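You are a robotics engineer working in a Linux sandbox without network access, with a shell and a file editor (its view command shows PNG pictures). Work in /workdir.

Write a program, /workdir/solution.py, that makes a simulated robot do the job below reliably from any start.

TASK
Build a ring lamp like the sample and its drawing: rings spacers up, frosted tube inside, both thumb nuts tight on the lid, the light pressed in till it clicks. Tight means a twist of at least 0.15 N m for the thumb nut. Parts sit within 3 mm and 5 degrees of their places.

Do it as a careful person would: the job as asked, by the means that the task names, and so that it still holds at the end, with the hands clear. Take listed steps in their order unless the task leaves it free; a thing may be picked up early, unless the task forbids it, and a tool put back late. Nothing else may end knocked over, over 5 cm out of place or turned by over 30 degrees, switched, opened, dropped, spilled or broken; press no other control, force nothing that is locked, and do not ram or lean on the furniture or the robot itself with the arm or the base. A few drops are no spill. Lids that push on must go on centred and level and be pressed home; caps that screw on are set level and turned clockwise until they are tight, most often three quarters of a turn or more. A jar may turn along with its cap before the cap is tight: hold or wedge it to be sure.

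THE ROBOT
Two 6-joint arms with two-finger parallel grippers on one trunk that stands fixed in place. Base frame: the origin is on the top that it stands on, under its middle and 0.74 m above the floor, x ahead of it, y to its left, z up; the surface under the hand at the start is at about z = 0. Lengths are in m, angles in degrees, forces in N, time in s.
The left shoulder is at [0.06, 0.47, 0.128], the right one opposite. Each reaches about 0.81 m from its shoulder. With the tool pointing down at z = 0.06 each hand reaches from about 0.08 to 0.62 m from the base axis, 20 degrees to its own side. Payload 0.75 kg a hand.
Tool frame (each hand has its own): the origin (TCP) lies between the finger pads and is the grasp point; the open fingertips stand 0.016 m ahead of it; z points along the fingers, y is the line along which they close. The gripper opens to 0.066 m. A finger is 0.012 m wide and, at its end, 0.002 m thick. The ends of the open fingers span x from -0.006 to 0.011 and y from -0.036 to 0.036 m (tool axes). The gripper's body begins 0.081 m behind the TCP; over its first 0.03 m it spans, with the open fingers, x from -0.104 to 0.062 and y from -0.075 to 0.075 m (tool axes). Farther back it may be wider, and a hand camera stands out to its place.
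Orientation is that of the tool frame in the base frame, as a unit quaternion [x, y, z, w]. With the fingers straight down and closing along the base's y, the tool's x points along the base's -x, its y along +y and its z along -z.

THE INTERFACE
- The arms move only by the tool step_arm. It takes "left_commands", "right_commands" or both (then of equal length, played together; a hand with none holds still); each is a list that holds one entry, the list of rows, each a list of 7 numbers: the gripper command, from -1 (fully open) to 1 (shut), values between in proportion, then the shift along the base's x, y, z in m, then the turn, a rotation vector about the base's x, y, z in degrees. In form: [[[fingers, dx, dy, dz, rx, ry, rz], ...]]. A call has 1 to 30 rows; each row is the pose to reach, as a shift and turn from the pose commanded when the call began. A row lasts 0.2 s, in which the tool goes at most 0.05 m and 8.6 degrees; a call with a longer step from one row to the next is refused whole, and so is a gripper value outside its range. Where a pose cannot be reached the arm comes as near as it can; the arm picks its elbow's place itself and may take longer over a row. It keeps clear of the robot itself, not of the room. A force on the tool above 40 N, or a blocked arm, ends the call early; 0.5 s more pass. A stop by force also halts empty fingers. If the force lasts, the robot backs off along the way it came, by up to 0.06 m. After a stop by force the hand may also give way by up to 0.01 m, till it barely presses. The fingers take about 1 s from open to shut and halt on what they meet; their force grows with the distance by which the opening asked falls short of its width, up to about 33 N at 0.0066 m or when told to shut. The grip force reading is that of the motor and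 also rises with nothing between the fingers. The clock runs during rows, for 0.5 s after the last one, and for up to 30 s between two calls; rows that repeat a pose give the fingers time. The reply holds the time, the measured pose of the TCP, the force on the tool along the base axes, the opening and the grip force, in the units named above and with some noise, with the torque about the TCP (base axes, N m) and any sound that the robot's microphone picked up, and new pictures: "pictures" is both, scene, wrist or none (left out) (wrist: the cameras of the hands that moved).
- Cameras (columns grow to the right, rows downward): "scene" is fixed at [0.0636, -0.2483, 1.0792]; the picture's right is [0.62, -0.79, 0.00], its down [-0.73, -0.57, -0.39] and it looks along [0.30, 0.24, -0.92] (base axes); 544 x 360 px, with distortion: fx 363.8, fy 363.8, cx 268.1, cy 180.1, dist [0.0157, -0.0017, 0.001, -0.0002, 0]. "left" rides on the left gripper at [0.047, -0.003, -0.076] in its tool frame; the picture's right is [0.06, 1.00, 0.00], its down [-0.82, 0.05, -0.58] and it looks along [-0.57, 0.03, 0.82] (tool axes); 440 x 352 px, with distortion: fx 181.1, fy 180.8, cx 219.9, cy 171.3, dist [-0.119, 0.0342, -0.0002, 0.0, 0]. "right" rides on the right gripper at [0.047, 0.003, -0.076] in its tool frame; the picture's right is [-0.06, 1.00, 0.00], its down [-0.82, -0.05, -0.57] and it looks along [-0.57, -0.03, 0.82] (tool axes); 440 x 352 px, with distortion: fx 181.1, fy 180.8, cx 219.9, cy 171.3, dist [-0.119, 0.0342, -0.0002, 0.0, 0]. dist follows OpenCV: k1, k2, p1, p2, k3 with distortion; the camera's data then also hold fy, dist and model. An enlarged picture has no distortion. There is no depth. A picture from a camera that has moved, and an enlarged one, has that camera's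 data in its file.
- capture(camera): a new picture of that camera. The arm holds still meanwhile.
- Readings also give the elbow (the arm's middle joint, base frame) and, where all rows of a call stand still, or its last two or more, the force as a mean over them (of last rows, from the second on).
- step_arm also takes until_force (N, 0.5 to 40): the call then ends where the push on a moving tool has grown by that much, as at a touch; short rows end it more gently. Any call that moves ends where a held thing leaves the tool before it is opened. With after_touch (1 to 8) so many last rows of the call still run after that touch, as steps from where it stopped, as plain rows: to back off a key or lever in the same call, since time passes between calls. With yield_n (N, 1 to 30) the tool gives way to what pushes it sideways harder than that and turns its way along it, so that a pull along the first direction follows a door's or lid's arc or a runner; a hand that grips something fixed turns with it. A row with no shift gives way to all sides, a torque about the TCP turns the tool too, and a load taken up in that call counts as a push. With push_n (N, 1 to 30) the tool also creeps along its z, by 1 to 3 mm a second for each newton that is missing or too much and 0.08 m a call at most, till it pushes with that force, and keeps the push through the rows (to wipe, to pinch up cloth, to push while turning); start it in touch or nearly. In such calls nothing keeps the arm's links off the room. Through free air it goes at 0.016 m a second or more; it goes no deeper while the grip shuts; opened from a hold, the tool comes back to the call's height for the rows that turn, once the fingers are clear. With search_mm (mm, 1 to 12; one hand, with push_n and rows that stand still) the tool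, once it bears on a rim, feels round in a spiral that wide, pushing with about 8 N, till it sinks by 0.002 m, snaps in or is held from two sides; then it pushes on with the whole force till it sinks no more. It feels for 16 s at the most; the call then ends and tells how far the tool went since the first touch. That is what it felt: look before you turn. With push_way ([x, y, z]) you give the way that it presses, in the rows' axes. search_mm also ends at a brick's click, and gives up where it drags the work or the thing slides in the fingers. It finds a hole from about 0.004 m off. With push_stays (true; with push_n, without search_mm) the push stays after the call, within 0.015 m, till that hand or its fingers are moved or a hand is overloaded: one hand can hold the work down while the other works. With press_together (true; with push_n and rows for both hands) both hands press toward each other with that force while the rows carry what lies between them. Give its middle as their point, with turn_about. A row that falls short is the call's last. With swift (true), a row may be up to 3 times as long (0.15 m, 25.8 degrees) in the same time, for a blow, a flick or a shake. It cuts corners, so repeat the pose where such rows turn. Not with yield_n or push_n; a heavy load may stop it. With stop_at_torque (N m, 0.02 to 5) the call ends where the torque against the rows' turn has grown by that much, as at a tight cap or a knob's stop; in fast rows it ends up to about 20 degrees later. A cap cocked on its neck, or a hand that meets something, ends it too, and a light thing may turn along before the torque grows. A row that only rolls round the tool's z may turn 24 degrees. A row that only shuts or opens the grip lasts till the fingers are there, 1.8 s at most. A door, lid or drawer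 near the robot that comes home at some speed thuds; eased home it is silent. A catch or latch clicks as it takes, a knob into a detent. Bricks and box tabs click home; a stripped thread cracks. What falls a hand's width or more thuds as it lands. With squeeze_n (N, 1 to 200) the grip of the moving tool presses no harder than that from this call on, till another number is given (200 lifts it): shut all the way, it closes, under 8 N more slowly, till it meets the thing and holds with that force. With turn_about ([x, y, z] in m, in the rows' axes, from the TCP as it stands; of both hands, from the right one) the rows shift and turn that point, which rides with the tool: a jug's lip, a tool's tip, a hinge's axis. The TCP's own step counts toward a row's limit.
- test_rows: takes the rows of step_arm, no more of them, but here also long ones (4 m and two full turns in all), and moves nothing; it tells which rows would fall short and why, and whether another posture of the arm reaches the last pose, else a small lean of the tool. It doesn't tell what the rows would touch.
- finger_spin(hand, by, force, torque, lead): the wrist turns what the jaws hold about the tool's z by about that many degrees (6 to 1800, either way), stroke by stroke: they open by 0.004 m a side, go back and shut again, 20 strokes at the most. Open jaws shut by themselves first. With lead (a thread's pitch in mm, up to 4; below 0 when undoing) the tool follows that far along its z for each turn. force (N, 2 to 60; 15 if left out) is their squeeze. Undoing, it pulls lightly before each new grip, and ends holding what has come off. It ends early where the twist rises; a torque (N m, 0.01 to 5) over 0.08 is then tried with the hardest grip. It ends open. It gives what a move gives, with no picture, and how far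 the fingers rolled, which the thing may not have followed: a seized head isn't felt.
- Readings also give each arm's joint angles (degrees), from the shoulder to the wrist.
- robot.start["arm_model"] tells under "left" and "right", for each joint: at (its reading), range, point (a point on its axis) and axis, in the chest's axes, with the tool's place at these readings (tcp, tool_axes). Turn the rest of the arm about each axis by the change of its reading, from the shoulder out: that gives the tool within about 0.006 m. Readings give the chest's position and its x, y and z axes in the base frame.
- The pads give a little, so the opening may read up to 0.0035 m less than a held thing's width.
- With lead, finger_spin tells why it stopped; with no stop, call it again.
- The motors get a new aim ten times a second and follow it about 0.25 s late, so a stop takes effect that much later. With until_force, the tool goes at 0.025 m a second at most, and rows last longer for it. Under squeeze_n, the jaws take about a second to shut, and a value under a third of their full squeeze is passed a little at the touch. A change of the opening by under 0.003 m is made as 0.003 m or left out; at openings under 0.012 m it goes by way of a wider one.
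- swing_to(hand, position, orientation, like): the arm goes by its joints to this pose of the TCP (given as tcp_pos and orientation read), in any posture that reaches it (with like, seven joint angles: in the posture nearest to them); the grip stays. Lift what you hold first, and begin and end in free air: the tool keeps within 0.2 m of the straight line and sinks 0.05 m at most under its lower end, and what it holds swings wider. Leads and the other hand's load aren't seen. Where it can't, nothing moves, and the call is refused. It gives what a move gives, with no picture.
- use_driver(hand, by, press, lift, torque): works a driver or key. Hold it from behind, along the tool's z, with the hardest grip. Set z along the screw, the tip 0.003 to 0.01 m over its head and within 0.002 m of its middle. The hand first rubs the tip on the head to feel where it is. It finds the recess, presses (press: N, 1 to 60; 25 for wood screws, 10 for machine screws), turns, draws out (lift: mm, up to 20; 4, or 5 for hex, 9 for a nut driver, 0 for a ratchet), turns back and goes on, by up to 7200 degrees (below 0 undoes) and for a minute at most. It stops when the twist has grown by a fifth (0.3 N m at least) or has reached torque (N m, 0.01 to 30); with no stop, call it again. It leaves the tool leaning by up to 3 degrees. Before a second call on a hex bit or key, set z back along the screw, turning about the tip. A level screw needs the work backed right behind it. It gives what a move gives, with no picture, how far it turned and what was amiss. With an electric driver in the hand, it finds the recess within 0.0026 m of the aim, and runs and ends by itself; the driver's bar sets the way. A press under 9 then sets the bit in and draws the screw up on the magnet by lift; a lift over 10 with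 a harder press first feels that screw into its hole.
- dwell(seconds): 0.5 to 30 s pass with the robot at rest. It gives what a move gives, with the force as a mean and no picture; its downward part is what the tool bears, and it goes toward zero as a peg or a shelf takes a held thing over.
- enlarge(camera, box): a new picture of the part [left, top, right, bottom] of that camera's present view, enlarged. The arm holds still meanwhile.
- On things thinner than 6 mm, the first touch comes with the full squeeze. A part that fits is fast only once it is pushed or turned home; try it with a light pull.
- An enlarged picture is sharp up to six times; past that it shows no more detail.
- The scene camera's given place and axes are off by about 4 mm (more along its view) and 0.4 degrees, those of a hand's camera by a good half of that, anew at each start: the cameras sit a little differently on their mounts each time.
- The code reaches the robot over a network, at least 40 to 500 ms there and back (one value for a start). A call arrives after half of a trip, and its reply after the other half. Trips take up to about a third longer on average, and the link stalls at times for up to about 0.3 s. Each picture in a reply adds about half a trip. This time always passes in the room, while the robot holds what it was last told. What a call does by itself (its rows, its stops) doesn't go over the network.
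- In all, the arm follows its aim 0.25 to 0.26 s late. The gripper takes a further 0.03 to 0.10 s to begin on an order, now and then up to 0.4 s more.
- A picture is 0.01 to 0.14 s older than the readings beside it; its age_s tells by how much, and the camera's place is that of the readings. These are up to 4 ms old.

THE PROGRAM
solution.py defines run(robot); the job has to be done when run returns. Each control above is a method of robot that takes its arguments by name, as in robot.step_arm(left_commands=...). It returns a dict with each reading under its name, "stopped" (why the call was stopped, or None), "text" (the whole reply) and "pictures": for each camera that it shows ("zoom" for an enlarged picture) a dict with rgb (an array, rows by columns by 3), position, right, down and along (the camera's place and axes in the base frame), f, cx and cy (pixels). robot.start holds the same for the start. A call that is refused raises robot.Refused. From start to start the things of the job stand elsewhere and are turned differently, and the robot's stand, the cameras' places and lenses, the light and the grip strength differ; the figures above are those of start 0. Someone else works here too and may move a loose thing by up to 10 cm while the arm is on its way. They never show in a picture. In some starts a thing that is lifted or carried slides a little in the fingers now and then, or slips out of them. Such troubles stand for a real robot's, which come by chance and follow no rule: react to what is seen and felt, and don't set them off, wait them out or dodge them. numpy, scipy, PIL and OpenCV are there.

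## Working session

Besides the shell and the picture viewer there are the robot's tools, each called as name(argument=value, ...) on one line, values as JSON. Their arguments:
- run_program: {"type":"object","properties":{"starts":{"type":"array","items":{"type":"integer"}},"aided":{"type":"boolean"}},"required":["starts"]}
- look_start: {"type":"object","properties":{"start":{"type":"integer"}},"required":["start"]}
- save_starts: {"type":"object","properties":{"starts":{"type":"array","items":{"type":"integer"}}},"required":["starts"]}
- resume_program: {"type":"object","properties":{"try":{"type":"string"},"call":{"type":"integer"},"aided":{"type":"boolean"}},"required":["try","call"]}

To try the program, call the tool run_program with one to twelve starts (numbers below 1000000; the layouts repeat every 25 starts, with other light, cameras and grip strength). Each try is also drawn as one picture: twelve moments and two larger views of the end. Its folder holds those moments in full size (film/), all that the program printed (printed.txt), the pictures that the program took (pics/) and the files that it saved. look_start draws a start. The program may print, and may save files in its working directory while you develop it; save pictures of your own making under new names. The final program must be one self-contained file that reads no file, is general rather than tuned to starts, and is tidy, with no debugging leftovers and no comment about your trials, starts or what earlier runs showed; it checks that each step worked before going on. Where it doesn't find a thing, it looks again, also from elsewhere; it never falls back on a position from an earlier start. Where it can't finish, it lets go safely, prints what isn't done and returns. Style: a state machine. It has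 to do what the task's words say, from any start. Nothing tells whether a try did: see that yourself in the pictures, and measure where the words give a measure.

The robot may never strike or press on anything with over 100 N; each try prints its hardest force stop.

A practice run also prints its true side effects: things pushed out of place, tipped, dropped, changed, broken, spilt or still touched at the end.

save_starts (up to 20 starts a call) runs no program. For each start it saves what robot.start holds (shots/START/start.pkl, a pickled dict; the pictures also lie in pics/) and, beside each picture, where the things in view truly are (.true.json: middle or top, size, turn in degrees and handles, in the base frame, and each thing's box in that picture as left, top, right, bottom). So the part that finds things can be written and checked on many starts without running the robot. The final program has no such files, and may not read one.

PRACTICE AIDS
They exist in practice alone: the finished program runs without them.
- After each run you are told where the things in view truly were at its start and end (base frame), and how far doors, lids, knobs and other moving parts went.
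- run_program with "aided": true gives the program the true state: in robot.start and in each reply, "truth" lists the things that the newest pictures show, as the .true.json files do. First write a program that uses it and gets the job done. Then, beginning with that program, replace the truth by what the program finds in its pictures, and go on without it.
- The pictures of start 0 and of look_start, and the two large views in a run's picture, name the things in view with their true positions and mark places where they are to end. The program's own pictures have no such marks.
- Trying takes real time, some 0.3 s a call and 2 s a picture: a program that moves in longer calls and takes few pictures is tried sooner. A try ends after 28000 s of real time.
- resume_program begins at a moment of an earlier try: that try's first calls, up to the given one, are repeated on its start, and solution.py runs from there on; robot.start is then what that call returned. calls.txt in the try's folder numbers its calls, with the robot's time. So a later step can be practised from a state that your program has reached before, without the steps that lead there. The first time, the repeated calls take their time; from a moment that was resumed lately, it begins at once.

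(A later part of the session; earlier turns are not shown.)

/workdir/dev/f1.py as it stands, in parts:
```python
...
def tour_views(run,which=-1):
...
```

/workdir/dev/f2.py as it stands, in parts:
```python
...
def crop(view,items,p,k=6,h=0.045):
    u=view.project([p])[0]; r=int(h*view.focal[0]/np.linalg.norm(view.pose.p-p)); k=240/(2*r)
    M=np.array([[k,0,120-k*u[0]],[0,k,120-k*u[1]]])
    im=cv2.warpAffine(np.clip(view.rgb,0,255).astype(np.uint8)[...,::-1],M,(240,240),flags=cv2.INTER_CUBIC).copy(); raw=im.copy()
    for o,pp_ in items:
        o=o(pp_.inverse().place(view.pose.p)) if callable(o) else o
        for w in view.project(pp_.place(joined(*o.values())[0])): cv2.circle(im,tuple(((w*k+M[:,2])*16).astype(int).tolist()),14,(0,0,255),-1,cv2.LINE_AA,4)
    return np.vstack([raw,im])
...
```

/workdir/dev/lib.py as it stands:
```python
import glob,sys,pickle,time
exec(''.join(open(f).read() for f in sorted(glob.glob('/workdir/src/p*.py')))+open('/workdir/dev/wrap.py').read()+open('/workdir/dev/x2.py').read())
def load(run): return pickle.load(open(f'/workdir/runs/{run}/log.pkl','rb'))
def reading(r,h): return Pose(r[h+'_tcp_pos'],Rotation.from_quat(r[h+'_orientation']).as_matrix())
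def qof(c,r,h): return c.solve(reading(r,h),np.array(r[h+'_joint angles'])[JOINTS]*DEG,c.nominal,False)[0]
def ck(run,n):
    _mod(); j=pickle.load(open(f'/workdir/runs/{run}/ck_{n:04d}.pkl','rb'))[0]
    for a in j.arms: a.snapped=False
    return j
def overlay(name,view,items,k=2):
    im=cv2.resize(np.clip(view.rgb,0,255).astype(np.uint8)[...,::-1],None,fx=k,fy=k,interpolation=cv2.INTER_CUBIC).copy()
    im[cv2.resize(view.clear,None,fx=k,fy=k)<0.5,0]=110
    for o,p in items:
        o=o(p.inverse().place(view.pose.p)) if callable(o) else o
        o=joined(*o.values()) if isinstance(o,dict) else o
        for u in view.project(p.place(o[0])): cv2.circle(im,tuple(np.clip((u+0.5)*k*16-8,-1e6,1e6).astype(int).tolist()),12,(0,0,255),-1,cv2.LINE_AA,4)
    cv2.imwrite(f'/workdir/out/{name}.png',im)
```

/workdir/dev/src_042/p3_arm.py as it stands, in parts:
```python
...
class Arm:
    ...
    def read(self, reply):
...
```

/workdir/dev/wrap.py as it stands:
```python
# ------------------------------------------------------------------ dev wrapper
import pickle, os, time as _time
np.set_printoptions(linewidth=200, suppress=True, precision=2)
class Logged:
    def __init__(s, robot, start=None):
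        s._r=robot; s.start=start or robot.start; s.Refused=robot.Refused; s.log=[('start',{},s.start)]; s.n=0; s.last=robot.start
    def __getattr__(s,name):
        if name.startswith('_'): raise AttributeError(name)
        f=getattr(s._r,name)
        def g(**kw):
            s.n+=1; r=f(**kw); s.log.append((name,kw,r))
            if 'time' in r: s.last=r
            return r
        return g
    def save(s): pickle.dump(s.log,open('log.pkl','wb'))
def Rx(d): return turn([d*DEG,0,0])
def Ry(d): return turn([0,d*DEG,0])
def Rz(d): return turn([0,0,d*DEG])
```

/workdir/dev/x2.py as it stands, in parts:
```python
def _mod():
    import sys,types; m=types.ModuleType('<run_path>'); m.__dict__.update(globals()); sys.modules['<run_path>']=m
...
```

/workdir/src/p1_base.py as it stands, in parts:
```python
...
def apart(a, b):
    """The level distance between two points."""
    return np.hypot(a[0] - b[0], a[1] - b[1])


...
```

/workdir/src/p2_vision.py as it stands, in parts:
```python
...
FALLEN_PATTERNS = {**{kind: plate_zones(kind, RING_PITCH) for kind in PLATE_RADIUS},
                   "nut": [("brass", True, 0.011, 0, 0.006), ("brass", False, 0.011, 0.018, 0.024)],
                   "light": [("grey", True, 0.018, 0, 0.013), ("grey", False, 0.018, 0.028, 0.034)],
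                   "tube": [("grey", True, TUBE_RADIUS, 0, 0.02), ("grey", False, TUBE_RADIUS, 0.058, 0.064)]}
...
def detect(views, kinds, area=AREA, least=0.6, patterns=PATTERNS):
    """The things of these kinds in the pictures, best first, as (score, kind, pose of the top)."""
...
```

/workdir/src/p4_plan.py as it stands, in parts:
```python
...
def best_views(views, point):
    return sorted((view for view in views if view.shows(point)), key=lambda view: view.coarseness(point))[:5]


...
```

run_program(starts=[1,3,7,12], aided=true)

```text
start 1: the program ran to its end; ended at 646 s after 165 calls; force stops 0; side effects: rl tube on the floor; picture: runs/043_start1/film.png
truly, at the start (base frame, m): lamp base middle [0.322, 0.008, 0.078], turned -98.0 degrees; frosted tube middle [0.491, -0.448, 0.055], turned -72.0 degrees; lamp lid middle [0.338, 0.49, 0.005], turned 10.0 degrees; small lamp ring middle [0.211, -0.12, 0.007], turned -87.0 degrees; medium lamp ring middle [0.21, 0.325, 0.007], turned -112.0 degrees; large lamp ring middle [0.49, -0.16, 0.007], turned -74.0 degrees; widest lamp ring middle [0.486, 0.195, 0.007], turned 4.0 degrees; widest lamp ring middle [0.265, -0.298, 0.007], turned -95.0 degrees; large lamp ring middle [0.486, 0.394, 0.007], turned -18.0 degrees; medium lamp ring middle [0.539, -0.327, 0.007], turned -114.0 degrees; small lamp ring middle [0.275, 0.191, 0.007], turned -179.0 degrees; thumb nut middle [0.183, 0.037, 0.008], turned -62.0 degrees; thumb nut middle [0.196, -0.01, 0.008], turned -109.0 degrees; lamp light middle [0.446, 0.068, 0.018], turned -119.0 degrees
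truly, at the end (base frame, m): 
Setback: there is no room to set the large down
cpu 107

start 3: the program ran to its end; ended at 774 s after 216 calls; force stops 0; side effects: none; picture: runs/043_start3/film.png
truly, at the start (base frame, m): lamp base middle [0.358, 0.023, 0.078], turned -96.0 degrees; frosted tube middle [0.329, -0.305, 0.055], turned -79.0 degrees; lamp lid middle [0.318, 0.496, 0.005], turned -10.0 degrees; small lamp ring middle [0.18, -0.104, 0.007], turned -64.0 degrees; medium lamp ring middle [0.275, 0.33, 0.007], turned -130.0 degrees; large lamp ring middle [0.42, -0.163, 0.007], turned -89.0 degrees; widest lamp ring middle [0.483, 0.196, 0.007], turned -24.0 degrees; widest lamp ring middle [0.185, -0.31, 0.007], turned -142.0 degrees; large lamp ring middle [0.462, 0.404, 0.007], turned -64.0 degrees; medium lamp ring middle [0.47, -0.301, 0.007], turned -88.0 degrees; small lamp ring middle [0.258, 0.155, 0.007], turned -174.0 degrees; thumb nut middle [0.197, 0.068, 0.008], turned -111.0 degrees; thumb nut middle [0.198, 0.006, 0.008], turned -113.0 degrees; lamp light middle [0.509, 0.028, 0.018], turned -78.0 degrees
truly, at the end (base frame, m): lamp base middle [0.358, 0.023, 0.078], turned -96.0 degrees; frosted tube middle [0.377, -0.175, 0.032], turned 123.0 degrees; lamp lid middle [0.318, 0.496, 0.005], turned -10.0 degrees; small lamp ring middle [0.18, -0.104, 0.007], turned -64.0 degrees; medium lamp ring middle [0.275, 0.33, 0.007], turned -130.0 degrees; large lamp ring middle [0.422, -0.162, 0.007], turned -89.0 degrees; widest lamp ring middle [0.483, 0.196, 0.007], turned -24.0 degrees; widest lamp ring middle [0.185, -0.31, 0.007], turned -142.0 degrees; large lamp ring middle [0.462, 0.404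, 0.007], turned -64.0 degrees; medium lamp ring middle [0.47, -0.301, 0.007], turned -88.0 degrees; small lamp ring middle [0.258, 0.155, 0.007], turned -174.0 degrees; thumb nut middle [0.197, 0.067, 0.008], turned -110.0 degrees; thumb nut middle [0.197, 0.005, 0.008], turned -113.0 degrees; lamp light middle [0.511, 0.027, 0.018], turned -78.0 degrees; large engraved plate middle [0.195, -0.78, 0.064], turned -90.0 degrees; large drilled plate middle [0.327, -0.78, 0.057], turned -90.0 degrees
Setback: there is no room to set the large down
cpu 107

start 7: the program ran to its end; ended at 769 s after 200 calls; force stops 0; side effects: none; picture: runs/043_start7/film.png
truly, at the start (base frame, m): lamp base middle [0.36, 0.002, 0.078], turned -98.0 degrees; frosted tube middle [0.361, -0.486, 0.055], turned -116.0 degrees; lamp lid middle [0.406, 0.506, 0.005], turned 4.0 degrees; small lamp ring middle [0.227, -0.118, 0.007], turned -91.0 degrees; medium lamp ring middle [0.275, 0.33, 0.007], turned -130.0 degrees; large lamp ring middle [0.438, -0.176, 0.007], turned -94.0 degrees; widest lamp ring middle [0.442, 0.174, 0.007], turned 10.0 degrees; widest lamp ring middle [0.239, -0.327, 0.007], turned -126.0 degrees; large lamp ring middle [0.451, 0.389, 0.007], turned -30.0 degrees; medium lamp ring middle [0.535, -0.319, 0.007], turned -102.0 degrees; small lamp ring middle [0.287, 0.183, 0.007], turned -155.0 degrees; thumb nut middle [0.252, 0.088, 0.008], turned -113.0 degrees; thumb nut middle [0.215, 0.029, 0.008], turned -113.0 degrees; lamp light middle [0.49, -0.023, 0.018], turned -99.0 degrees
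truly, at the end (base frame, m): 
Setback: there is no room to set the large down
cpu 108

start 12: the program ran to its end; ended at 609 s after 188 calls; force stops 0; side effects: none; picture: runs/043_start12/film.png
truly, at the start (base frame, m): lamp base middle [0.356, 0.005, 0.078], turned -102.0 degrees; frosted tube middle [0.384, -0.453, 0.055], turned -77.0 degrees; lamp lid middle [0.23, 0.489, 0.005], turned -43.0 degrees; small lamp ring middle [0.203, -0.124, 0.007], turned -84.0 degrees; medium lamp ring middle [0.19, 0.328, 0.007], turned -153.0 degrees; large lamp ring middle [0.472, -0.175, 0.007], turned -80.0 degrees; widest lamp ring middle [0.476, 0.179, 0.007], turned 9.0 degrees; widest lamp ring middle [0.29, -0.31, 0.007], turned -86.0 degrees; large lamp ring middle [0.481, 0.381, 0.007], turned -34.0 degrees; medium lamp ring middle [0.512, -0.331, 0.007], turned -93.0 degrees; small lamp ring middle [0.3, 0.16, 0.007], turned -147.0 degrees; thumb nut middle [0.177, -0.008, 0.008], turned -106.0 degrees; thumb nut middle [0.185, 0.06, 0.008], turned -90.0 degrees; lamp light middle [0.49, -0.051, 0.018], turned -70.0 degrees
truly, at the end (base frame, m): lamp base middle [0.356, 0.005, 0.078], turned -102.0 degrees; frosted tube middle [0.385, -0.453, 0.055], turned -77.0 degrees; lamp lid middle [0.23, 0.489, 0.005], turned -43.0 degrees; small lamp ring middle [0.203, -0.124, 0.007], turned -84.0 degrees; medium lamp ring middle [0.19, 0.328, 0.007], turned -153.0 degrees; large lamp ring middle [0.153, 0.159, 0.007], turned 2.0 degrees; widest lamp ring middle [0.476, 0.179, 0.007], turned 9.0 degrees; widest lamp ring middle [0.29, -0.31, 0.007], turned -86.0 degrees; large lamp ring middle [0.481, 0.381, 0.007],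 turned -34.0 degrees; medium lamp ring middle [0.512, -0.331, 0.007], turned -93.0 degrees; small lamp ring middle [0.3, 0.16, 0.007], turned -147.0 degrees; thumb nut middle [0.093, 0.03, 0.008], turned -94.0 degrees; thumb nut middle [0.184, 0.06, 0.008], turned -81.0 degrees; lamp light middle [0.49, -0.051, 0.018], turned -68.0 degrees
Setback: there is no room to set the large down
Setback: the nut is not where it was
Traceback (most recent call last):
  File "solution.py", line 1972, in run
    else: Job(r).run()
          ~~~~~~~~~~^^
  File "solution.py", line 2017, in run
    arm.look_from(arm.station(*st))
    ~~~~~~~~~~~~~^^^^^^^^^^^^^^^^^^
  File "solution.py", line 923, in look_from
    self.travel(*poses, rest=3, pictures="wrist")
    ~~~~~~~~~~~^^^^^^^^^^^^^^^^^^^^^^^^^^^^^^^^^^
  File "solution.py", line 861, in travel
    self.move(*[Pose((TURNING_X, *end.p[1:]), end.R) for end in ends if end.p[0] > TURNING_X], *targets, **options)
    ~~~~~~~~~^^^^^^^^^^^^^^^^^^^^^^^^^^^^^^^^^^^^^^^^^^^^^^^^^^^^^^^^^^^^^^^^^^^^^^^^^^^^^^^^^^^^^^^^^^^^^^^^^^^^^^
  File "solution.py", line 856, in move
    self.play([self.aim_for(q) for q in way[1:] + rest * way[-1:]], **options)
    ~~~~~~~~~^^^^^^^^^^^^^^^^^^^^^^^^^^^^^^^^^^^^^^^^^^^^^^^^^^^^^^^^^^^^^^^^^
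  File "solution.py", line 838, in play
    raise Setback(f"the {self.hand} arm stopped: {self.reply['stopped']}")
<run_path>.Setback: the left arm stopped: stopped in row 5 (left hand): the arm was blocked (hand on the other arm); the commanded pose is now the measured one

cpu 116
```

```bash
cd /workdir && for s in 1 3 7 12; do echo == $s; cut -c1-200 runs/043_start$s/notes.txt | grep -v '^    seen' | head -70; done
```

```text
== 1
[0] t=0 step 0 survey
    calibration 0.9767062660144421 [-0.24 -0.55 -0.26 -0.16  0.53  1.82] [ 0.2  -0.   -0.1   0.93 -1.7   1.5 ]
    plan left large [485.88 397.18   0.  ] [177.95 -27.06   0.  ] | [ 43.33  -0.   -17.  ] [-0.  0. 90.] True 1.1254134741586415
[42] t=184 step 0 pick
    before [ 0.5   0.07 -0.05 -0.22 -0.11 -0.1 ] 0.87 112
    before [ 0.02 -0.02 -0.12 -0.02  0.01  0.01] 0.8 101
    opening 0.0335 0.0349 [-1.22  0.   -0.92  0.01  0.23 -0.04]
[51] t=237 step 0 hand_over
    SETBACK there is no room to set the large down
[53] t=250 step 0 recover
    in hand [-0.11  0.25  9.24  0.03 -0.02  0.22] 0.73 74
    flip1 search
[67] t=287 step 0 pick
    before [-0.18  0.47  2.1   0.02  0.01 -0.  ] 0.92 88
    before [-0.2   0.03  0.04 -0.02  0.02  0.  ] 0.97 93
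    opening 0.0462 0.0478 [-0.55  0.89  0.26  0.04  0.06  0.35]
    drop tube 40 [ 0.16 -0.22  0.11]
[83] t=334 step 0 pick
    before [ 0.27 -1.17 -1.8   0.2   0.06 -0.  ] 0.59 54
    before [ 0.43 -0.2  -0.09  0.12  0.15 -0.  ] 0.58 53
    opening 0.0343 0.036 [-0.4   0.87  0.    0.26  0.15 -0.03]
    drop light 70 [0.44 0.38 0.04]
[99] t=389 step 0 pick
    before [ 0.17  0.22 -0.8  -0.   -0.06  0.  ] 0.9 65
    before [-0.06 -0.19  0.02 -0.01  0.    0.  ] 0.93 67
    opening 0.0227 0.0236 [ 0.11  0.28  0.94  0.32 -0.02 -0.01]
    drop nut 40 [ 0.36 -0.4   0.02]
[112] t=427 step 0 pick
    before [ 0.52 -0.36 -0.92  0.06  0.05  0.  ] 0.88 63
    before [-0.14  0.54  1.33  0.07 -0.02  0.  ] 0.97 70
    opening 0.0224 0.0236 [ 0.93  0.4  -0.21  0.06 -0.09 -0.01]
    drop nut 40 [0.34 0.36 0.02]
[125] t=464 step 0 choose
[125] t=464 step 0 search
[165] t=646 step 0 choose
[165] t=646 step 0 choose
== 3
[0] t=0 step 0 survey
    calibration 0.985721570627231 [ 0.19  0.11 -0.22  0.23  0.57 -0.88] [ 1.11 -0.33  0.09 -4.61  0.78  1.61]
    plan right large [ 417.06 -166.38    0.  ] [ 127.7  -126.86    0.  ] | [ 43.33  -0.   -17.  ] [ -0.  -0. -90.] True 1.0304776529779711
[42] t=196 step 0 pick
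    before [-0.06  0.13  0.06  0.09  0.11 -0.05] 0.91 117
    before [ 0.13  0.02  0.16  0.02 -0.2  -0.06] 0.82 101
    opening 0.0336 0.0349 [ 0.42 -0.38 -1.12 -0.23  0.1   0.08]
[51] t=248 step 0 hand_over
    SETBACK there is no room to set the large down
[53] t=257 step 0 recover
    in hand [0.27 0.27 5.58 0.21 1.23 0.06] 0.76 79
    flip1 search
[66] t=290 step 0 pick
    before [ 0.19  0.14  1.78 -0.01  0.01  0.  ] 0.97 93
    before [ 0.14 -0.01 -0.25  0.02  0.01 -0.  ] 0.94 90
    opening 0.0473 0.0478 [0.08 0.3  0.54 0.08 0.01 0.16]
    drop tube 50 [ 0.34 -0.2   0.11]
[79] t=331 step 0 pick
    before [-0.28 -0.72  0.38  0.35  0.11  0.  ] 0.59 54
    before [ 0.35  0.12  0.12  0.24  0.13 -0.  ] 0.61 56
    opening 0.0342 0.036 [ 0.52  0.37  1.08  0.06  0.05 -0.05]
    drop light 40 [0.16 0.24 0.04]
    X a place is out of the left arm's reach
[90] t=362 step 0 recover
    in hand [-0.45  0.01 -5.24  0.    0.   -0.  ] 0.86 63
[102] t=395 step 0 pick
    before [-0.   -0.25 -0.4   0.05  0.1  -0.  ] 0.85 61
    before [-0.1   0.11  0.51  0.06  0.    0.  ] 0.89 64
    opening 0.0229 0.0236 [-1.2   0.21  0.35  0.    0.17 -0.46]
    drop nut 40 [0.16 0.24 0.02]
    X a place is out of the left arm's reach
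[111] t=419 step 0 recover
    in hand [-0.07 -0.26  0.02  0.    0.    0.  ] 0.9 43
[124] t=448 step 0 pick
    before [-0.11 -0.37 -0.11 -0.06  0.04 -0.  ] 0.86 62
    before [-0.13  0.25  0.45  0.    0.03  0.  ] 0.82 59
    opening 0.0226 0.0236 [ 0.16  0.99 -2.19  0.04  0.    0.15]
    drop nut 40 [0.16 0.24 0.02]
    X a place is out of the left arm's reach
[134] t=474 step 0 recover
    in hand [-0.08 -0.   -0.03  0.    0.    0.  ] 0.89 42
[147] t=502 step 0 choose
[147] t=502 step 0 search
[187] t=694 step 0 choose
    close 190 left {'name': 'thumb nut', 'centre': [0.197, 0.067, 0.008], 'size': [0.024, 0.024, 0.016], 'yaw': -110.0, 'tilt': 0, 'foot_top_z': [0.0, 0.016]}
    close 193 left {'name': 'thumb nut', 'centre': [0.197, 0.067, 0.008], 'size': [0.024, 0.024, 0.016], 'yaw': -110.0, 'tilt': 0, 'foot_top_z': [0.0, 0.016]}
    close 196 left {'name': 'thumb nut', 'centre': [0.197, 0.067, 0.008], 'size': [0.024, 0.024, 0.016], 'yaw': -110.0, 'tilt': 0, 'foot_top_z': [0.0, 0.016]}
    close 202 left {'name': 'thumb nut', 'centre': [0.197, 0.005, 0.008], 'size': [0.024, 0.024, 0.016], 'yaw': -113.0, 'tilt': 0, 'foot_top_z': [0.0, 0.016]}
    close 205 left {'name': 'thumb nut', 'centre': [0.197, 0.005, 0.008], 'size': [0.024, 0.024, 0.016], 'yaw': -113.0, 'tilt': 0, 'foot_top_z': [0.0, 0.016]}
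    close 208 left {'name': 'thumb nut', 'centre': [0.197, 0.005, 0.008], 'size': [0.024, 0.024, 0.016], 'yaw': -113.0, 'tilt': 0, 'foot_top_z': [0.0, 0.016]}
    close 213 left {'name': 'lamp light', 'centre': [0.511, 0.027, 0.018], 'size': [0.036, 0.036, 0.036], 'yaw': -78.0, 'tilt': 0, 'foot_top_z': [0.0, 0.036]}
[216] t=774 step 0 choose
== 7
[0] t=0 step 0 survey
    calibration 0.9961891952477023 [ 0.15 -0.16 -0.   -0.99  1.66  0.65] [-0.08  0.3   0.13  0.99  0.22 -1.2 ]
    plan right large [ 435.57 -173.62    0.  ] [-131.31 -123.12   -0.  ] | [ 43.33  -2.08 -17.8 ] [ -7.85  -7.85 -89.75] True 1.0101110857466629
[42] t=192 step 0 pick
    before [-0.04  0.3   0.01  0.02 -0.17 -0.15] 0.79 106
    before [ 0.12  0.    0.05 -0.03  0.1  -0.02] 0.78 99
    opening 0.0335 0.0349 [ 0.31  0.06 -0.64 -0.02  0.09  0.02]
[53] t=245 step 0 hand_over
    offered [-0.9   0.54 -1.96 -0.34  0.33 -0.16] 0.62 69 [ 47.26  -0.32 106.96  93.63  41.9   75.59] [ 49.35 -10.66 116.77 108.12  40.92 -24.84]
    offered [ 0.17 -0.31 -0.33 -0.1   0.2  -0.28] 0.52 56 [ 47.26  -0.32 106.96  93.63  41.9   75.59] [ 51.6   -7.74 114.4  110.23  39.42 -26.6 ]
    opening 0.0335 0.0349 [ 0.11 -0.   -0.28 -0.3  -0.07  0.07]
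[70] t=303 step 0 shift
    in hand [-0.33 -0.38  0.39  0.28 -0.28  0.12] 0.84 72
    flip1 choose
    plan left large [160. 240.  14.] [  0.   0. 180.] | [43.33  0.    8.  ] [ 127.28 -127.28   -0.  ] False 0.0038076868142618474
[77] t=322 step 0 pick
    before [   0.76   -1.75   -8.91 -179.91    0.65    0.06] 0.88 114
    flip2 choose
    plan left large [160.76 238.25   5.09] [  -0.65 -179.96   -0.15] | [ 43.33  -0.   -17.  ] [-0.  0. 90.] True 0.9509710654694328
[79] t=332 step 0 pick
    before [ 0.05  0.01 -0.13 -0.02 -0.1  -0.02] 0.86 112
    before [ 0.14  0.08 -0.01 -0.19 -0.05  0.17] 0.77 96
    opening 0.0335 0.0349 [ 0.21  0.23  0.03  0.05 -0.07  0.24]
[87] t=355 step 0 hand_over
    SETBACK there is no room to set the large down
[89] t=366 step 0 recover
    in hand [-0.16  0.35  8.89  0.09  0.05  0.02] 0.69 70
    flip2 search
[103] t=403 step 0 pick
    before [ 0.5  -0.09  2.1  -0.02 -0.   -0.  ] 1.0 96
    before [ 0.05 -0.   -0.24 -0.01  0.01  0.  ] 0.98 94
    opening 0.0466 0.0478 [ 0.19  0.42 -0.3   0.3  -0.01  0.12]
    drop tube 50 [ 0.34 -0.22  0.11]
[117] t=442 step 0 pick
    before [-0.14  0.1  -0.69 -0.03  0.07 -0.  ] 0.87 80
    before [-0.14  0.34  0.4  -0.08 -0.15 -0.  ] 0.83 76
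    opening 0.0342 0.036 [ 0.97 -1.23  0.29 -0.23 -0.11 -0.08]
    drop light 40 [ 0.16 -0.22  0.04]
[133] t=496 step 0 pick
    before [ 0.19  0.14 -0.55  0.08 -0.01  0.  ] 0.96 69
    before [-0.23 -0.16  0.79 -0.1  -0.09 -0.  ] 0.88 63
    opening 0.0227 0.0236 [-0.61 -0.47 -0.57  0.06  0.24  0.11]
    drop nut 40 [ 0.34 -0.4   0.02]
[146] t=537 step 0 pick
    before [0.16 0.22 0.21 0.03 0.01 0.  ] 0.83 60
    before [-0.17 -0.23  0.07  0.04  0.15 -0.  ] 0.89 64
    opening 0.0227 0.0236 [ 0.06  0.61  0.32  0.25  0.09 -0.03]
    drop nut 90 [0.16 0.08 0.02]
[160] t=580 step 0 choose
[160] t=580 step 0 search
[200] t=769 step 0 choose
[200] t=769 step 0 choose
== 12
[0] t=0 step 0 survey
    calibration 0.9723038187159043 [ 1.1   0.55 -0.66  0.02 -3.31  2.84] [ 0.5  -0.01  0.03 -4.76  1.06 -0.74]
    plan right large [ 473.89 -184.83    0.  ] [-136.33  117.54   -0.  ] | [ 43.33  -4.1  -18.09] [-15.69  15.69  89.  ] True 1.2521969560457573
[42] t=181 step 0 pick
    before [ 0.09  0.51  0.33 -0.06  0.02  0.02] 0.78 91
    before [ 0.05 -0.15 -0.03 -0.01 -0.07 -0.01] 0.77 88
    opening 0.0334 0.0349 [ 0.59 -0.45  0.27 -0.11 -0.24 -0.56]
[51] t=236 step 0 hand_over
    offered [ 0.56  0.39 -0.27 -0.49  0.42 -0.42] 0.67 78 [ 66.84 -17.4  116.8  -79.67   3.27  12.82] [ 42.96   6.26 105.28  96.81  60.17  83.72]
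    offered [ 0.09  0.08 -0.15 -0.21 -0.11  0.24] 0.74 81 [ 66.84 -17.4  116.8  -79.67   3.27  12.82] [ 45.08   8.72 102.08  97.74  58.75  84.15]
    opening 0.0334 0.0349 [ 0.08  0.84 -0.86  0.17  0.19  0.1 ]
[70] t=302 step 0 shift
    in hand [ 1.05 -0.33 -0.23  0.33 -0.36 -0.38] 0.66 59
    flip1 choose
    plan left large [160. 160.  14.] [  0.   0. 180.] | [43.33  0.    8.  ] [ 127.28 -127.28   -0.  ] False 0.003407953732747507
[77] t=319 step 0 pick
    before [ -0.37  -0.69  -8.38 179.98   1.17   0.1 ] 0.8 105
    flip2 choose
    plan left large [159.63 159.31   5.62] [ -1.17 179.93  -0.02] | [ 43.33  -0.   -17.  ] [-0.  0. 90.] True 0.9319017038076781
[80] t=330 step 0 pick
    before [ 0.21 -0.08 -0.09 -0.03  0.12  0.02] 0.84 109
    before [ 0.03 -0.15 -0.13 -0.04 -0.02 -0.12] 0.78 98
    opening 0.0334 0.0349 [ 0.45 -0.71 -0.26 -0.05  0.03 -0.34]
[88] t=352 step 0 hand_over
    SETBACK there is no room to set the large down
[90] t=362 step 0 recover
    in hand [-0.15  0.08  9.14 -0.24 -0.21 -0.26] 0.7 72
    flip2 search
[103] t=393 step 0 pick
    before [0.08 0.2  2.15 0.   0.   0.  ] 0.98 94
    before [ 0.43 -0.1  -0.2  -0.01 -0.01  0.  ] 0.97 93
    opening 0.0471 0.0478 [-1.38  0.09 -0.66 -0.17  0.34 -0.25]
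    drop tube 40 [ 0.16 -0.24  0.11]
    X a place is out of the right arm's reach
[111] t=413 step 0 recover
    foot 0.9
    in hand [-0.24 -0.   -0.44 -0.25 -0.2  -0.01] 0.68 45
[124] t=437 step 0 pick
    before [-0.7   0.68 -1.23  0.12 -0.13  0.  ] 0.78 72
    before [-0.1  -0.17 -0.36  0.23 -0.04 -0.  ] 0.68 63
    opening 0.0342 0.036 [-0.1  -1.78 -1.28 -0.25  0.39 -0.07]
    drop light 40 [ 0.16 -0.24  0.04]
    X a place is out of the right arm's reach
[138] t=472 step 0 recover
    in hand [-1.31 -0.29  0.97  0.   -0.   -0.  ] 0.72 48
[152] t=507 step 0 pick
    before [ 0.02 -0.03 -0.37 -0.04 -0.05 -0.  ] 0.9 65
    before [-0.03  0.09  0.09 -0.03  0.02 -0.  ] 0.93 67
    opening 0.022 0.0236 [ 1.06  1.94 -1.67  0.42 -0.15 -0.05]
    drop nut 40 [ 0.16 -0.24  0.02]
    X a place is out of the right arm's reach
[164] t=537 step 0 recover
    in hand [0.06 0.26 0.1  0.   0.   0.  ] 0.78 35
[177] t=563 step 0 pick
    before [-4.48 -4.13 -0.21 -0.01  0.    0.  ] 0.15 11
    SETBACK the nut is not where it was
[179] t=575 step 0 choose
[179] t=575 step 0 search
    stop stopped in row 5 (left hand): the arm was blocked (hand on the other arm); the commanded pose is now the measured one
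```

View /workdir/runs/043_start12/film.png

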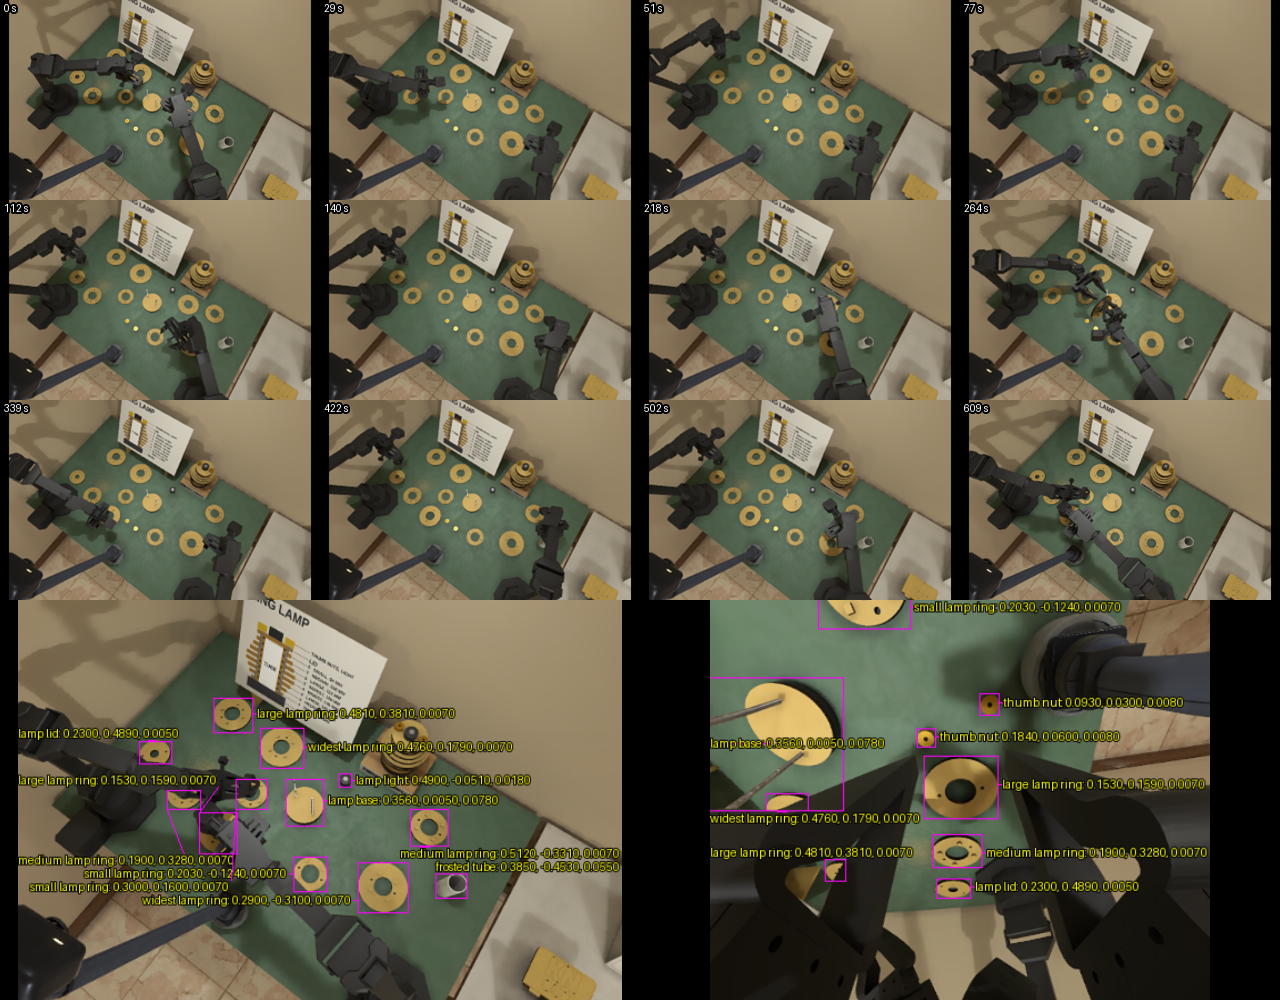

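View /workdir/runs/043_start7/film.png

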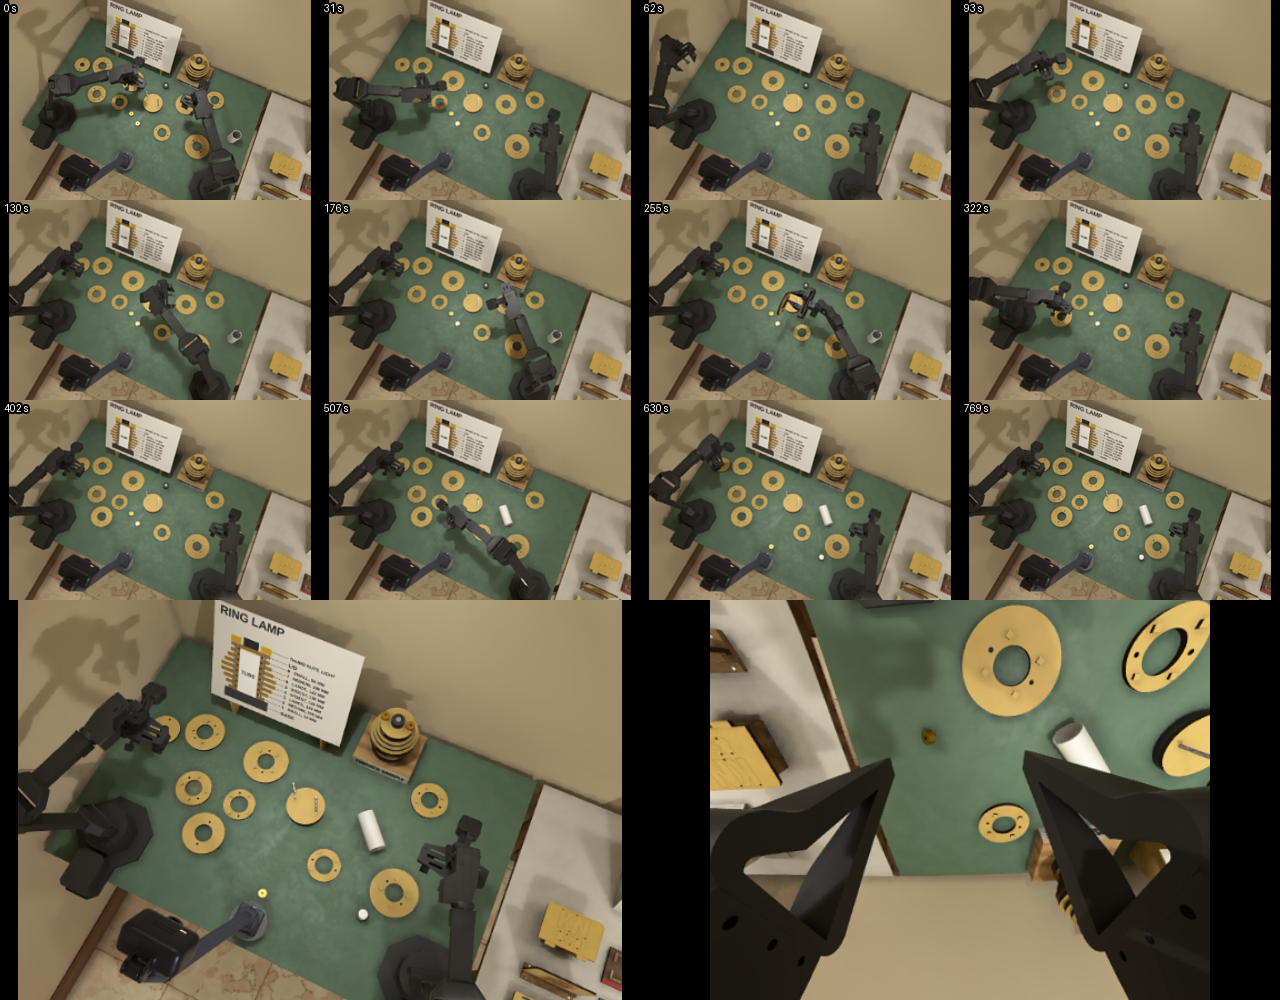

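```bash
cd /workdir && cat > /tmp/t.py <<'E'
import sys; sys.argv=['x']; __name__='<run_path>'; exec(open('/workdir/dev/lib.py').read())
for s in (1,7):
    L=load(f'043_start{s}'); last={}
    for n,(nm,kw,r) in enumerate(L):
        if r.get('pictures'):
            tt=[(t['name'][-5:],t['centre'],t['tilt']) for t in r.get('truth',[]) if any(k in t['name'] for k in('nut','light','tube'))]
            if n>60 and (n<130 or s==7 and n<165 or n%8==0): print(s,n,'truth' in r,len(r.get('truth',[])),tt)
E
python /tmp/t.py | cut -c1-220
```

```text
1 69 True 16 [(' tube', [0.491, -0.448, 0.055], 0), ('b nut', [0.183, 0.037, 0.008], 0), ('b nut', [0.196, -0.01, 0.008], 0), ('light', [0.446, 0.068, 0.018], 0)]
1 70 True 16 [(' tube', [0.491, -0.448, 0.055], 0), ('b nut', [0.183, 0.037, 0.008], 0), ('b nut', [0.196, -0.01, 0.008], 0), ('light', [0.446, 0.068, 0.018], 0)]
1 84 True 16 [(' tube', [-0.644, -0.046, -0.716], 90), ('b nut', [0.183, 0.037, 0.008], 0), ('b nut', [0.196, -0.01, 0.008], 0), ('light', [0.446, 0.068, 0.018], 0)]
1 85 True 16 [(' tube', [-0.644, -0.046, -0.716], 90), ('b nut', [0.183, 0.037, 0.008], 0), ('b nut', [0.196, -0.01, 0.008], 0), ('light', [0.446, 0.068, 0.018], 0)]
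1 100 True 14 [(' tube', [-0.644, -0.046, -0.716], 90), ('b nut', [0.183, 0.037, 0.008], 0), ('b nut', [0.196, -0.01, 0.008], 0), ('light', [0.37, 0.41, 0.018], 91)]
1 101 True 14 [(' tube', [-0.644, -0.046, -0.716], 90), ('b nut', [0.183, 0.037, 0.008], 0), ('b nut', [0.196, -0.01, 0.008], 0), ('light', [0.37, 0.41, 0.018], 91)]
1 113 True 16 [(' tube', [-0.644, -0.046, -0.716], 90), ('b nut', [0.422, -0.309, 0.011], 90), ('b nut', [0.196, -0.01, 0.008], 0), ('light', [0.37, 0.41, 0.018], 91)]
1 114 True 16 [(' tube', [-0.644, -0.046, -0.716], 90), ('b nut', [0.422, -0.309, 0.011], 90), ('b nut', [0.196, -0.01, 0.008], 0), ('light', [0.37, 0.41, 0.018], 91)]
1 126 True 0 []
1 127 True 0 []
1 128 True 0 []
1 129 True 0 []
1 136 True 0 []
1 152 True 0 []
7 71 True 16 [(' tube', [0.361, -0.486, 0.055], 0), ('b nut', [0.252, 0.088, 0.008], 0), ('b nut', [0.215, 0.029, 0.008], 0), ('light', [0.49, -0.023, 0.018], 0)]
7 78 True 16 [(' tube', [0.361, -0.486, 0.055], 0), ('b nut', [0.252, 0.088, 0.008], 0), ('b nut', [0.215, 0.029, 0.008], 0), ('light', [0.49, -0.023, 0.018], 0)]
7 80 True 16 [(' tube', [0.361, -0.486, 0.055], 0), ('b nut', [0.252, 0.088, 0.008], 0), ('b nut', [0.215, 0.029, 0.008], 0), ('light', [0.49, -0.023, 0.018], 0)]
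7 81 True 16 [(' tube', [0.361, -0.486, 0.055], 0), ('b nut', [0.252, 0.088, 0.008], 0), ('b nut', [0.215, 0.029, 0.008], 0), ('light', [0.49, -0.023, 0.018], 0)]
7 93 True 16 [(' tube', [0.361, -0.486, 0.055], 0), ('b nut', [0.252, 0.088, 0.008], 0), ('b nut', [0.215, 0.029, 0.008], 0), ('light', [0.49, -0.023, 0.018], 0)]
7 104 True 0 []
7 105 True 0 []
7 120 True 0 []
7 121 True 0 []
7 134 True 0 []
7 135 True 0 []
7 147 True 0 []
7 148 True 0 []
7 161 True 0 []
7 162 True 0 []
7 163 True 0 []
7 164 True 0 []
7 168 True 0 []
7 184 True 0 []
7 192 True 0 []
```

```bash
cd /workdir && cat > dev/f3.py <<'E'
import sys; C=sys.argv[1:]; sys.argv=['x']; exec(open('/workdir/dev/f2.py').read())
import pickle
CASES=[]
for run in ('043_start1','043_start7','040_start17'):
    j,views,truth=tour_views(run)
    for kind in ('nut','light'):
        for sc,_,pose in detect(views,[kind],(0.06,0.53,-0.58,0.58),0.7,FALLEN_PATTERNS)[:5]:
            print(run,kind,round(sc,2),pose.p*1e3); near=best_views(views,pose.p)
            for v in near: v.layers={}
            CASES.append((run,kind,pose.p,near))
rows=[np.hstack([crop(v,[],p,h=0.04)[:240] for v in (near*5)[:5]]) for run,kind,p,near in CASES]
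im=np.vstack(rows); cv2.imwrite('out/f3.png',cv2.resize(im,None,fx=0.55,fy=0.55,interpolation=cv2.INTER_AREA))
E
python dev/f3.py
```

```text
Traceback (most recent call last):
  File "/workdir/dev/f3.py", line 5, in <module>
    j,views,truth=tour_views(run)
                  ~~~~~~~~~~^^^^^
  File "<string>", line 8, in tour_views
  File "<string>", line 7, in ck
AttributeError: Can't get attribute 'Exp' on <module '<run_path>' from '/workdir/dev/f3.py'>
```

View /workdir/out/f3.png

```text
The path /workdir/out/f3.png does not exist. Please provide a valid path.
```

```bash
cd /workdir && echo 'Exp=Job' >> dev/lib.py && python dev/f3.py
```

```text
043_start1 nut 0.98 [ 428. -304.   11.]
043_start1 nut 0.98 [366. 428.  11.]
043_start1 nut 0.77 [276. 230.  11.]
043_start1 nut 0.76 [242. 210.  11.]
043_start1 nut 0.76 [312. 178.  11.]
043_start7 nut 0.99 [ 334. -448.   11.]
043_start7 nut 0.99 [84.  6. 11.]
043_start7 nut 0.77 [208. -82.  11.]
043_start7 nut 0.77 [300. 150.  11.]
043_start7 nut 0.77 [244. 184.  11.]
043_start7 light 0.99 [ 142. -272.   18.]
040_start17 nut 0.86 [434. 206.  11.]
040_start17 light 0.96 [ 156. -200.   18.]
```

View /workdir/out/f3.png

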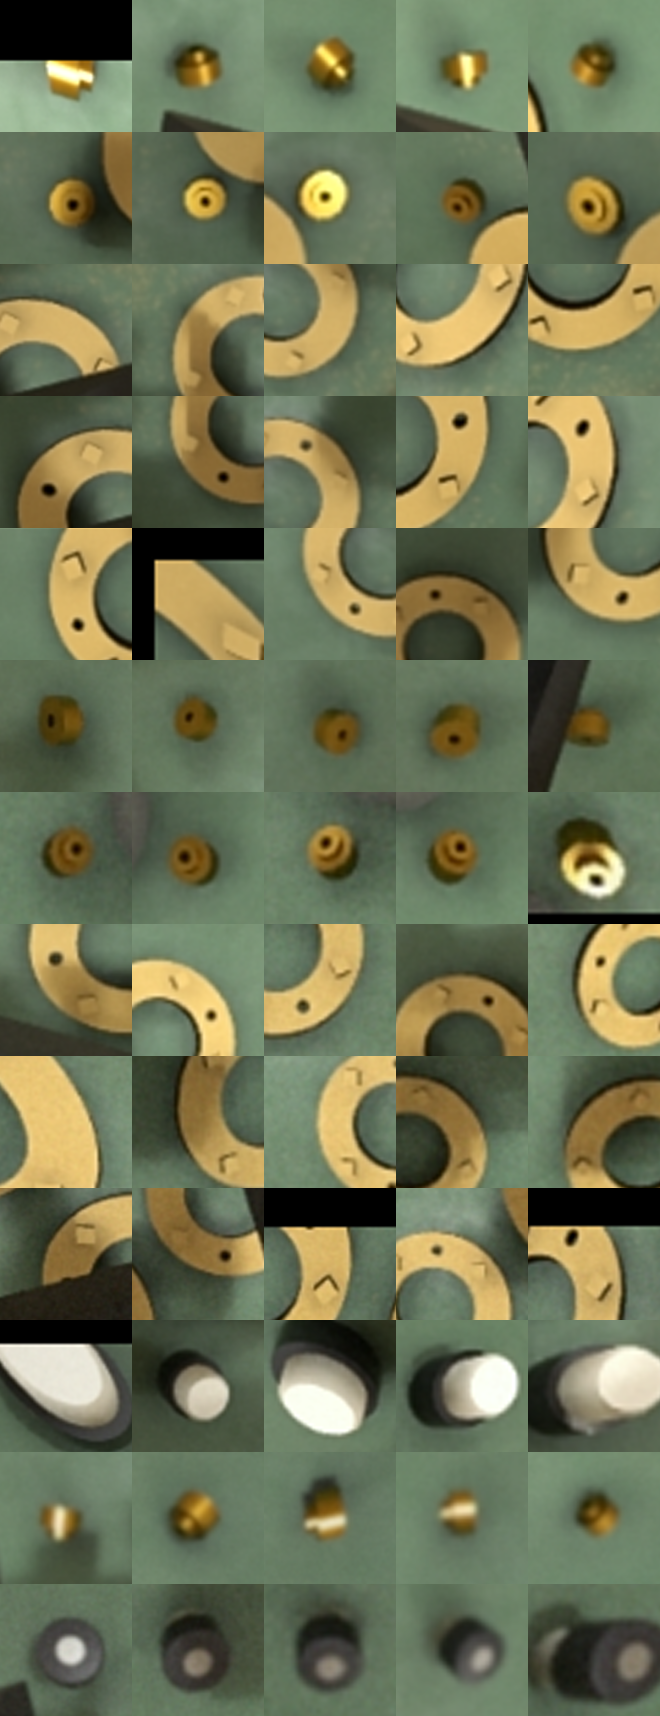

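```bash
cd /workdir && cat > dev/f4.py <<'E'
import sys; sys.argv=['x']; exec(open('/workdir/dev/f2.py').read())
import pickle
cases=[]
known={('043_start1','nut'):[(428,-304,'lying'),(366,428,'inv')],('043_start7','nut'):[(334,-448,'up'),(84,6,'inv')],('043_start7','light'):[(142,-272,'inv')],('040_start17','nut'):[(434,206,'lying')],('043_start1','light'):[(370,410,'?')]}
for run in ('043_start1','043_start7','040_start17','037_start8','037_start15','042_start24','043_start3'):
    j,views,truth=tour_views(run)
    for kind in ('nut','light'):
        for sc,_,pose in detect(views,[kind],(0.06,0.53,-0.58,0.58),0.55,FALLEN_PATTERNS)[:5]:
            st=[s for x,y,s in known.get((run,kind),[]) if apart(pose.p,(x/1e3,y/1e3))<0.02]
            if st or sc>0.83:
                near=best_views(views,pose.p); print(run,kind,round(sc,2),pose.p*1e3,st)
                cases.append((run,kind,pose.p,(st or ['up'])[0],near))
            elif kind=='light': print('   other',run,round(sc,2),pose.p*1e3)
    for v in views: v.layers={}
_mod(); pickle.dump(cases,open('out/cases.pkl','wb'))
E
python dev/f4.py
```

```text
043_start1 nut 0.98 [ 428. -304.   11.] ['lying']
043_start1 nut 0.98 [366. 428.  11.] ['inv']
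   other 043_start1 0.65 [104. 546.  18.]
   other 043_start1 0.59 [ 166. -430.   18.]
   other 043_start1 0.59 [104. 370.  18.]
   other 043_start1 0.58 [ 114. -370.   18.]
   other 043_start1 0.58 [162. 508.  18.]
043_start7 nut 0.99 [ 334. -448.   11.] ['up']
043_start7 nut 0.99 [84.  6. 11.] ['inv']
043_start7 light 0.99 [ 142. -272.   18.] ['inv']
   other 043_start7 0.68 [ 332. -234.   18.]
   other 043_start7 0.65 [ 406. -166.   18.]
   other 043_start7 0.64 [ 98. 546.  18.]
   other 043_start7 0.59 [ 106. -370.   18.]
040_start17 nut 0.86 [434. 206.  11.] ['lying']
040_start17 light 0.96 [ 156. -200.   18.] []
   other 040_start17 0.63 [ 96. 546.  18.]
   other 040_start17 0.6 [ 156. -428.   18.]
   other 040_start17 0.59 [ 86. 370.  18.]
   other 040_start17 0.58 [ 164. -506.   18.]
037_start8 nut 0.99 [188.  60.  11.] []
037_start8 nut 0.91 [244. -40.  11.] []
037_start8 light 0.94 [ 324. -180.   18.] []
   other 037_start8 0.67 [ 462. -396.   18.]
   other 037_start8 0.66 [ 384. -478.   18.]
   other 037_start8 0.66 [ 428. -384.   18.]
   other 037_start8 0.65 [ 416. -496.   18.]
037_start15 nut 0.98 [234. -30.  11.] []
037_start15 nut 0.97 [228.  46.  11.] []
037_start15 light 0.94 [156. 140.  18.] []
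   other 037_start15 0.67 [ 364. -462.   18.]
   other 037_start15 0.67 [ 410. -374.   18.]
   other 037_start15 0.58 [ 162. -510.   18.]
   other 037_start15 0.58 [116. 370.  18.]
042_start24 nut 0.99 [196.  40.  11.] []
042_start24 nut 0.91 [278.  72.  11.] []
042_start24 light 0.84 [158. 238.  18.] []
   other 042_start24 0.7 [ 420. -440.   18.]
   other 042_start24 0.6 [ 104. -368.   18.]
   other 042_start24 0.59 [ 162. -430.   18.]
   other 042_start24 0.58 [102. 370.  18.]
043_start3 nut 0.99 [198.   0.  11.] []
043_start3 nut 0.98 [200.  64.  11.] []
043_start3 light 0.96 [514.  24.  18.] []
   other 043_start3 0.69 [ 332. -206.   18.]
   other 043_start3 0.66 [ 422. -150.   18.]
   other 043_start3 0.64 [106. 546.  18.]
   other 043_start3 0.59 [ 104. -372.   18.]
```

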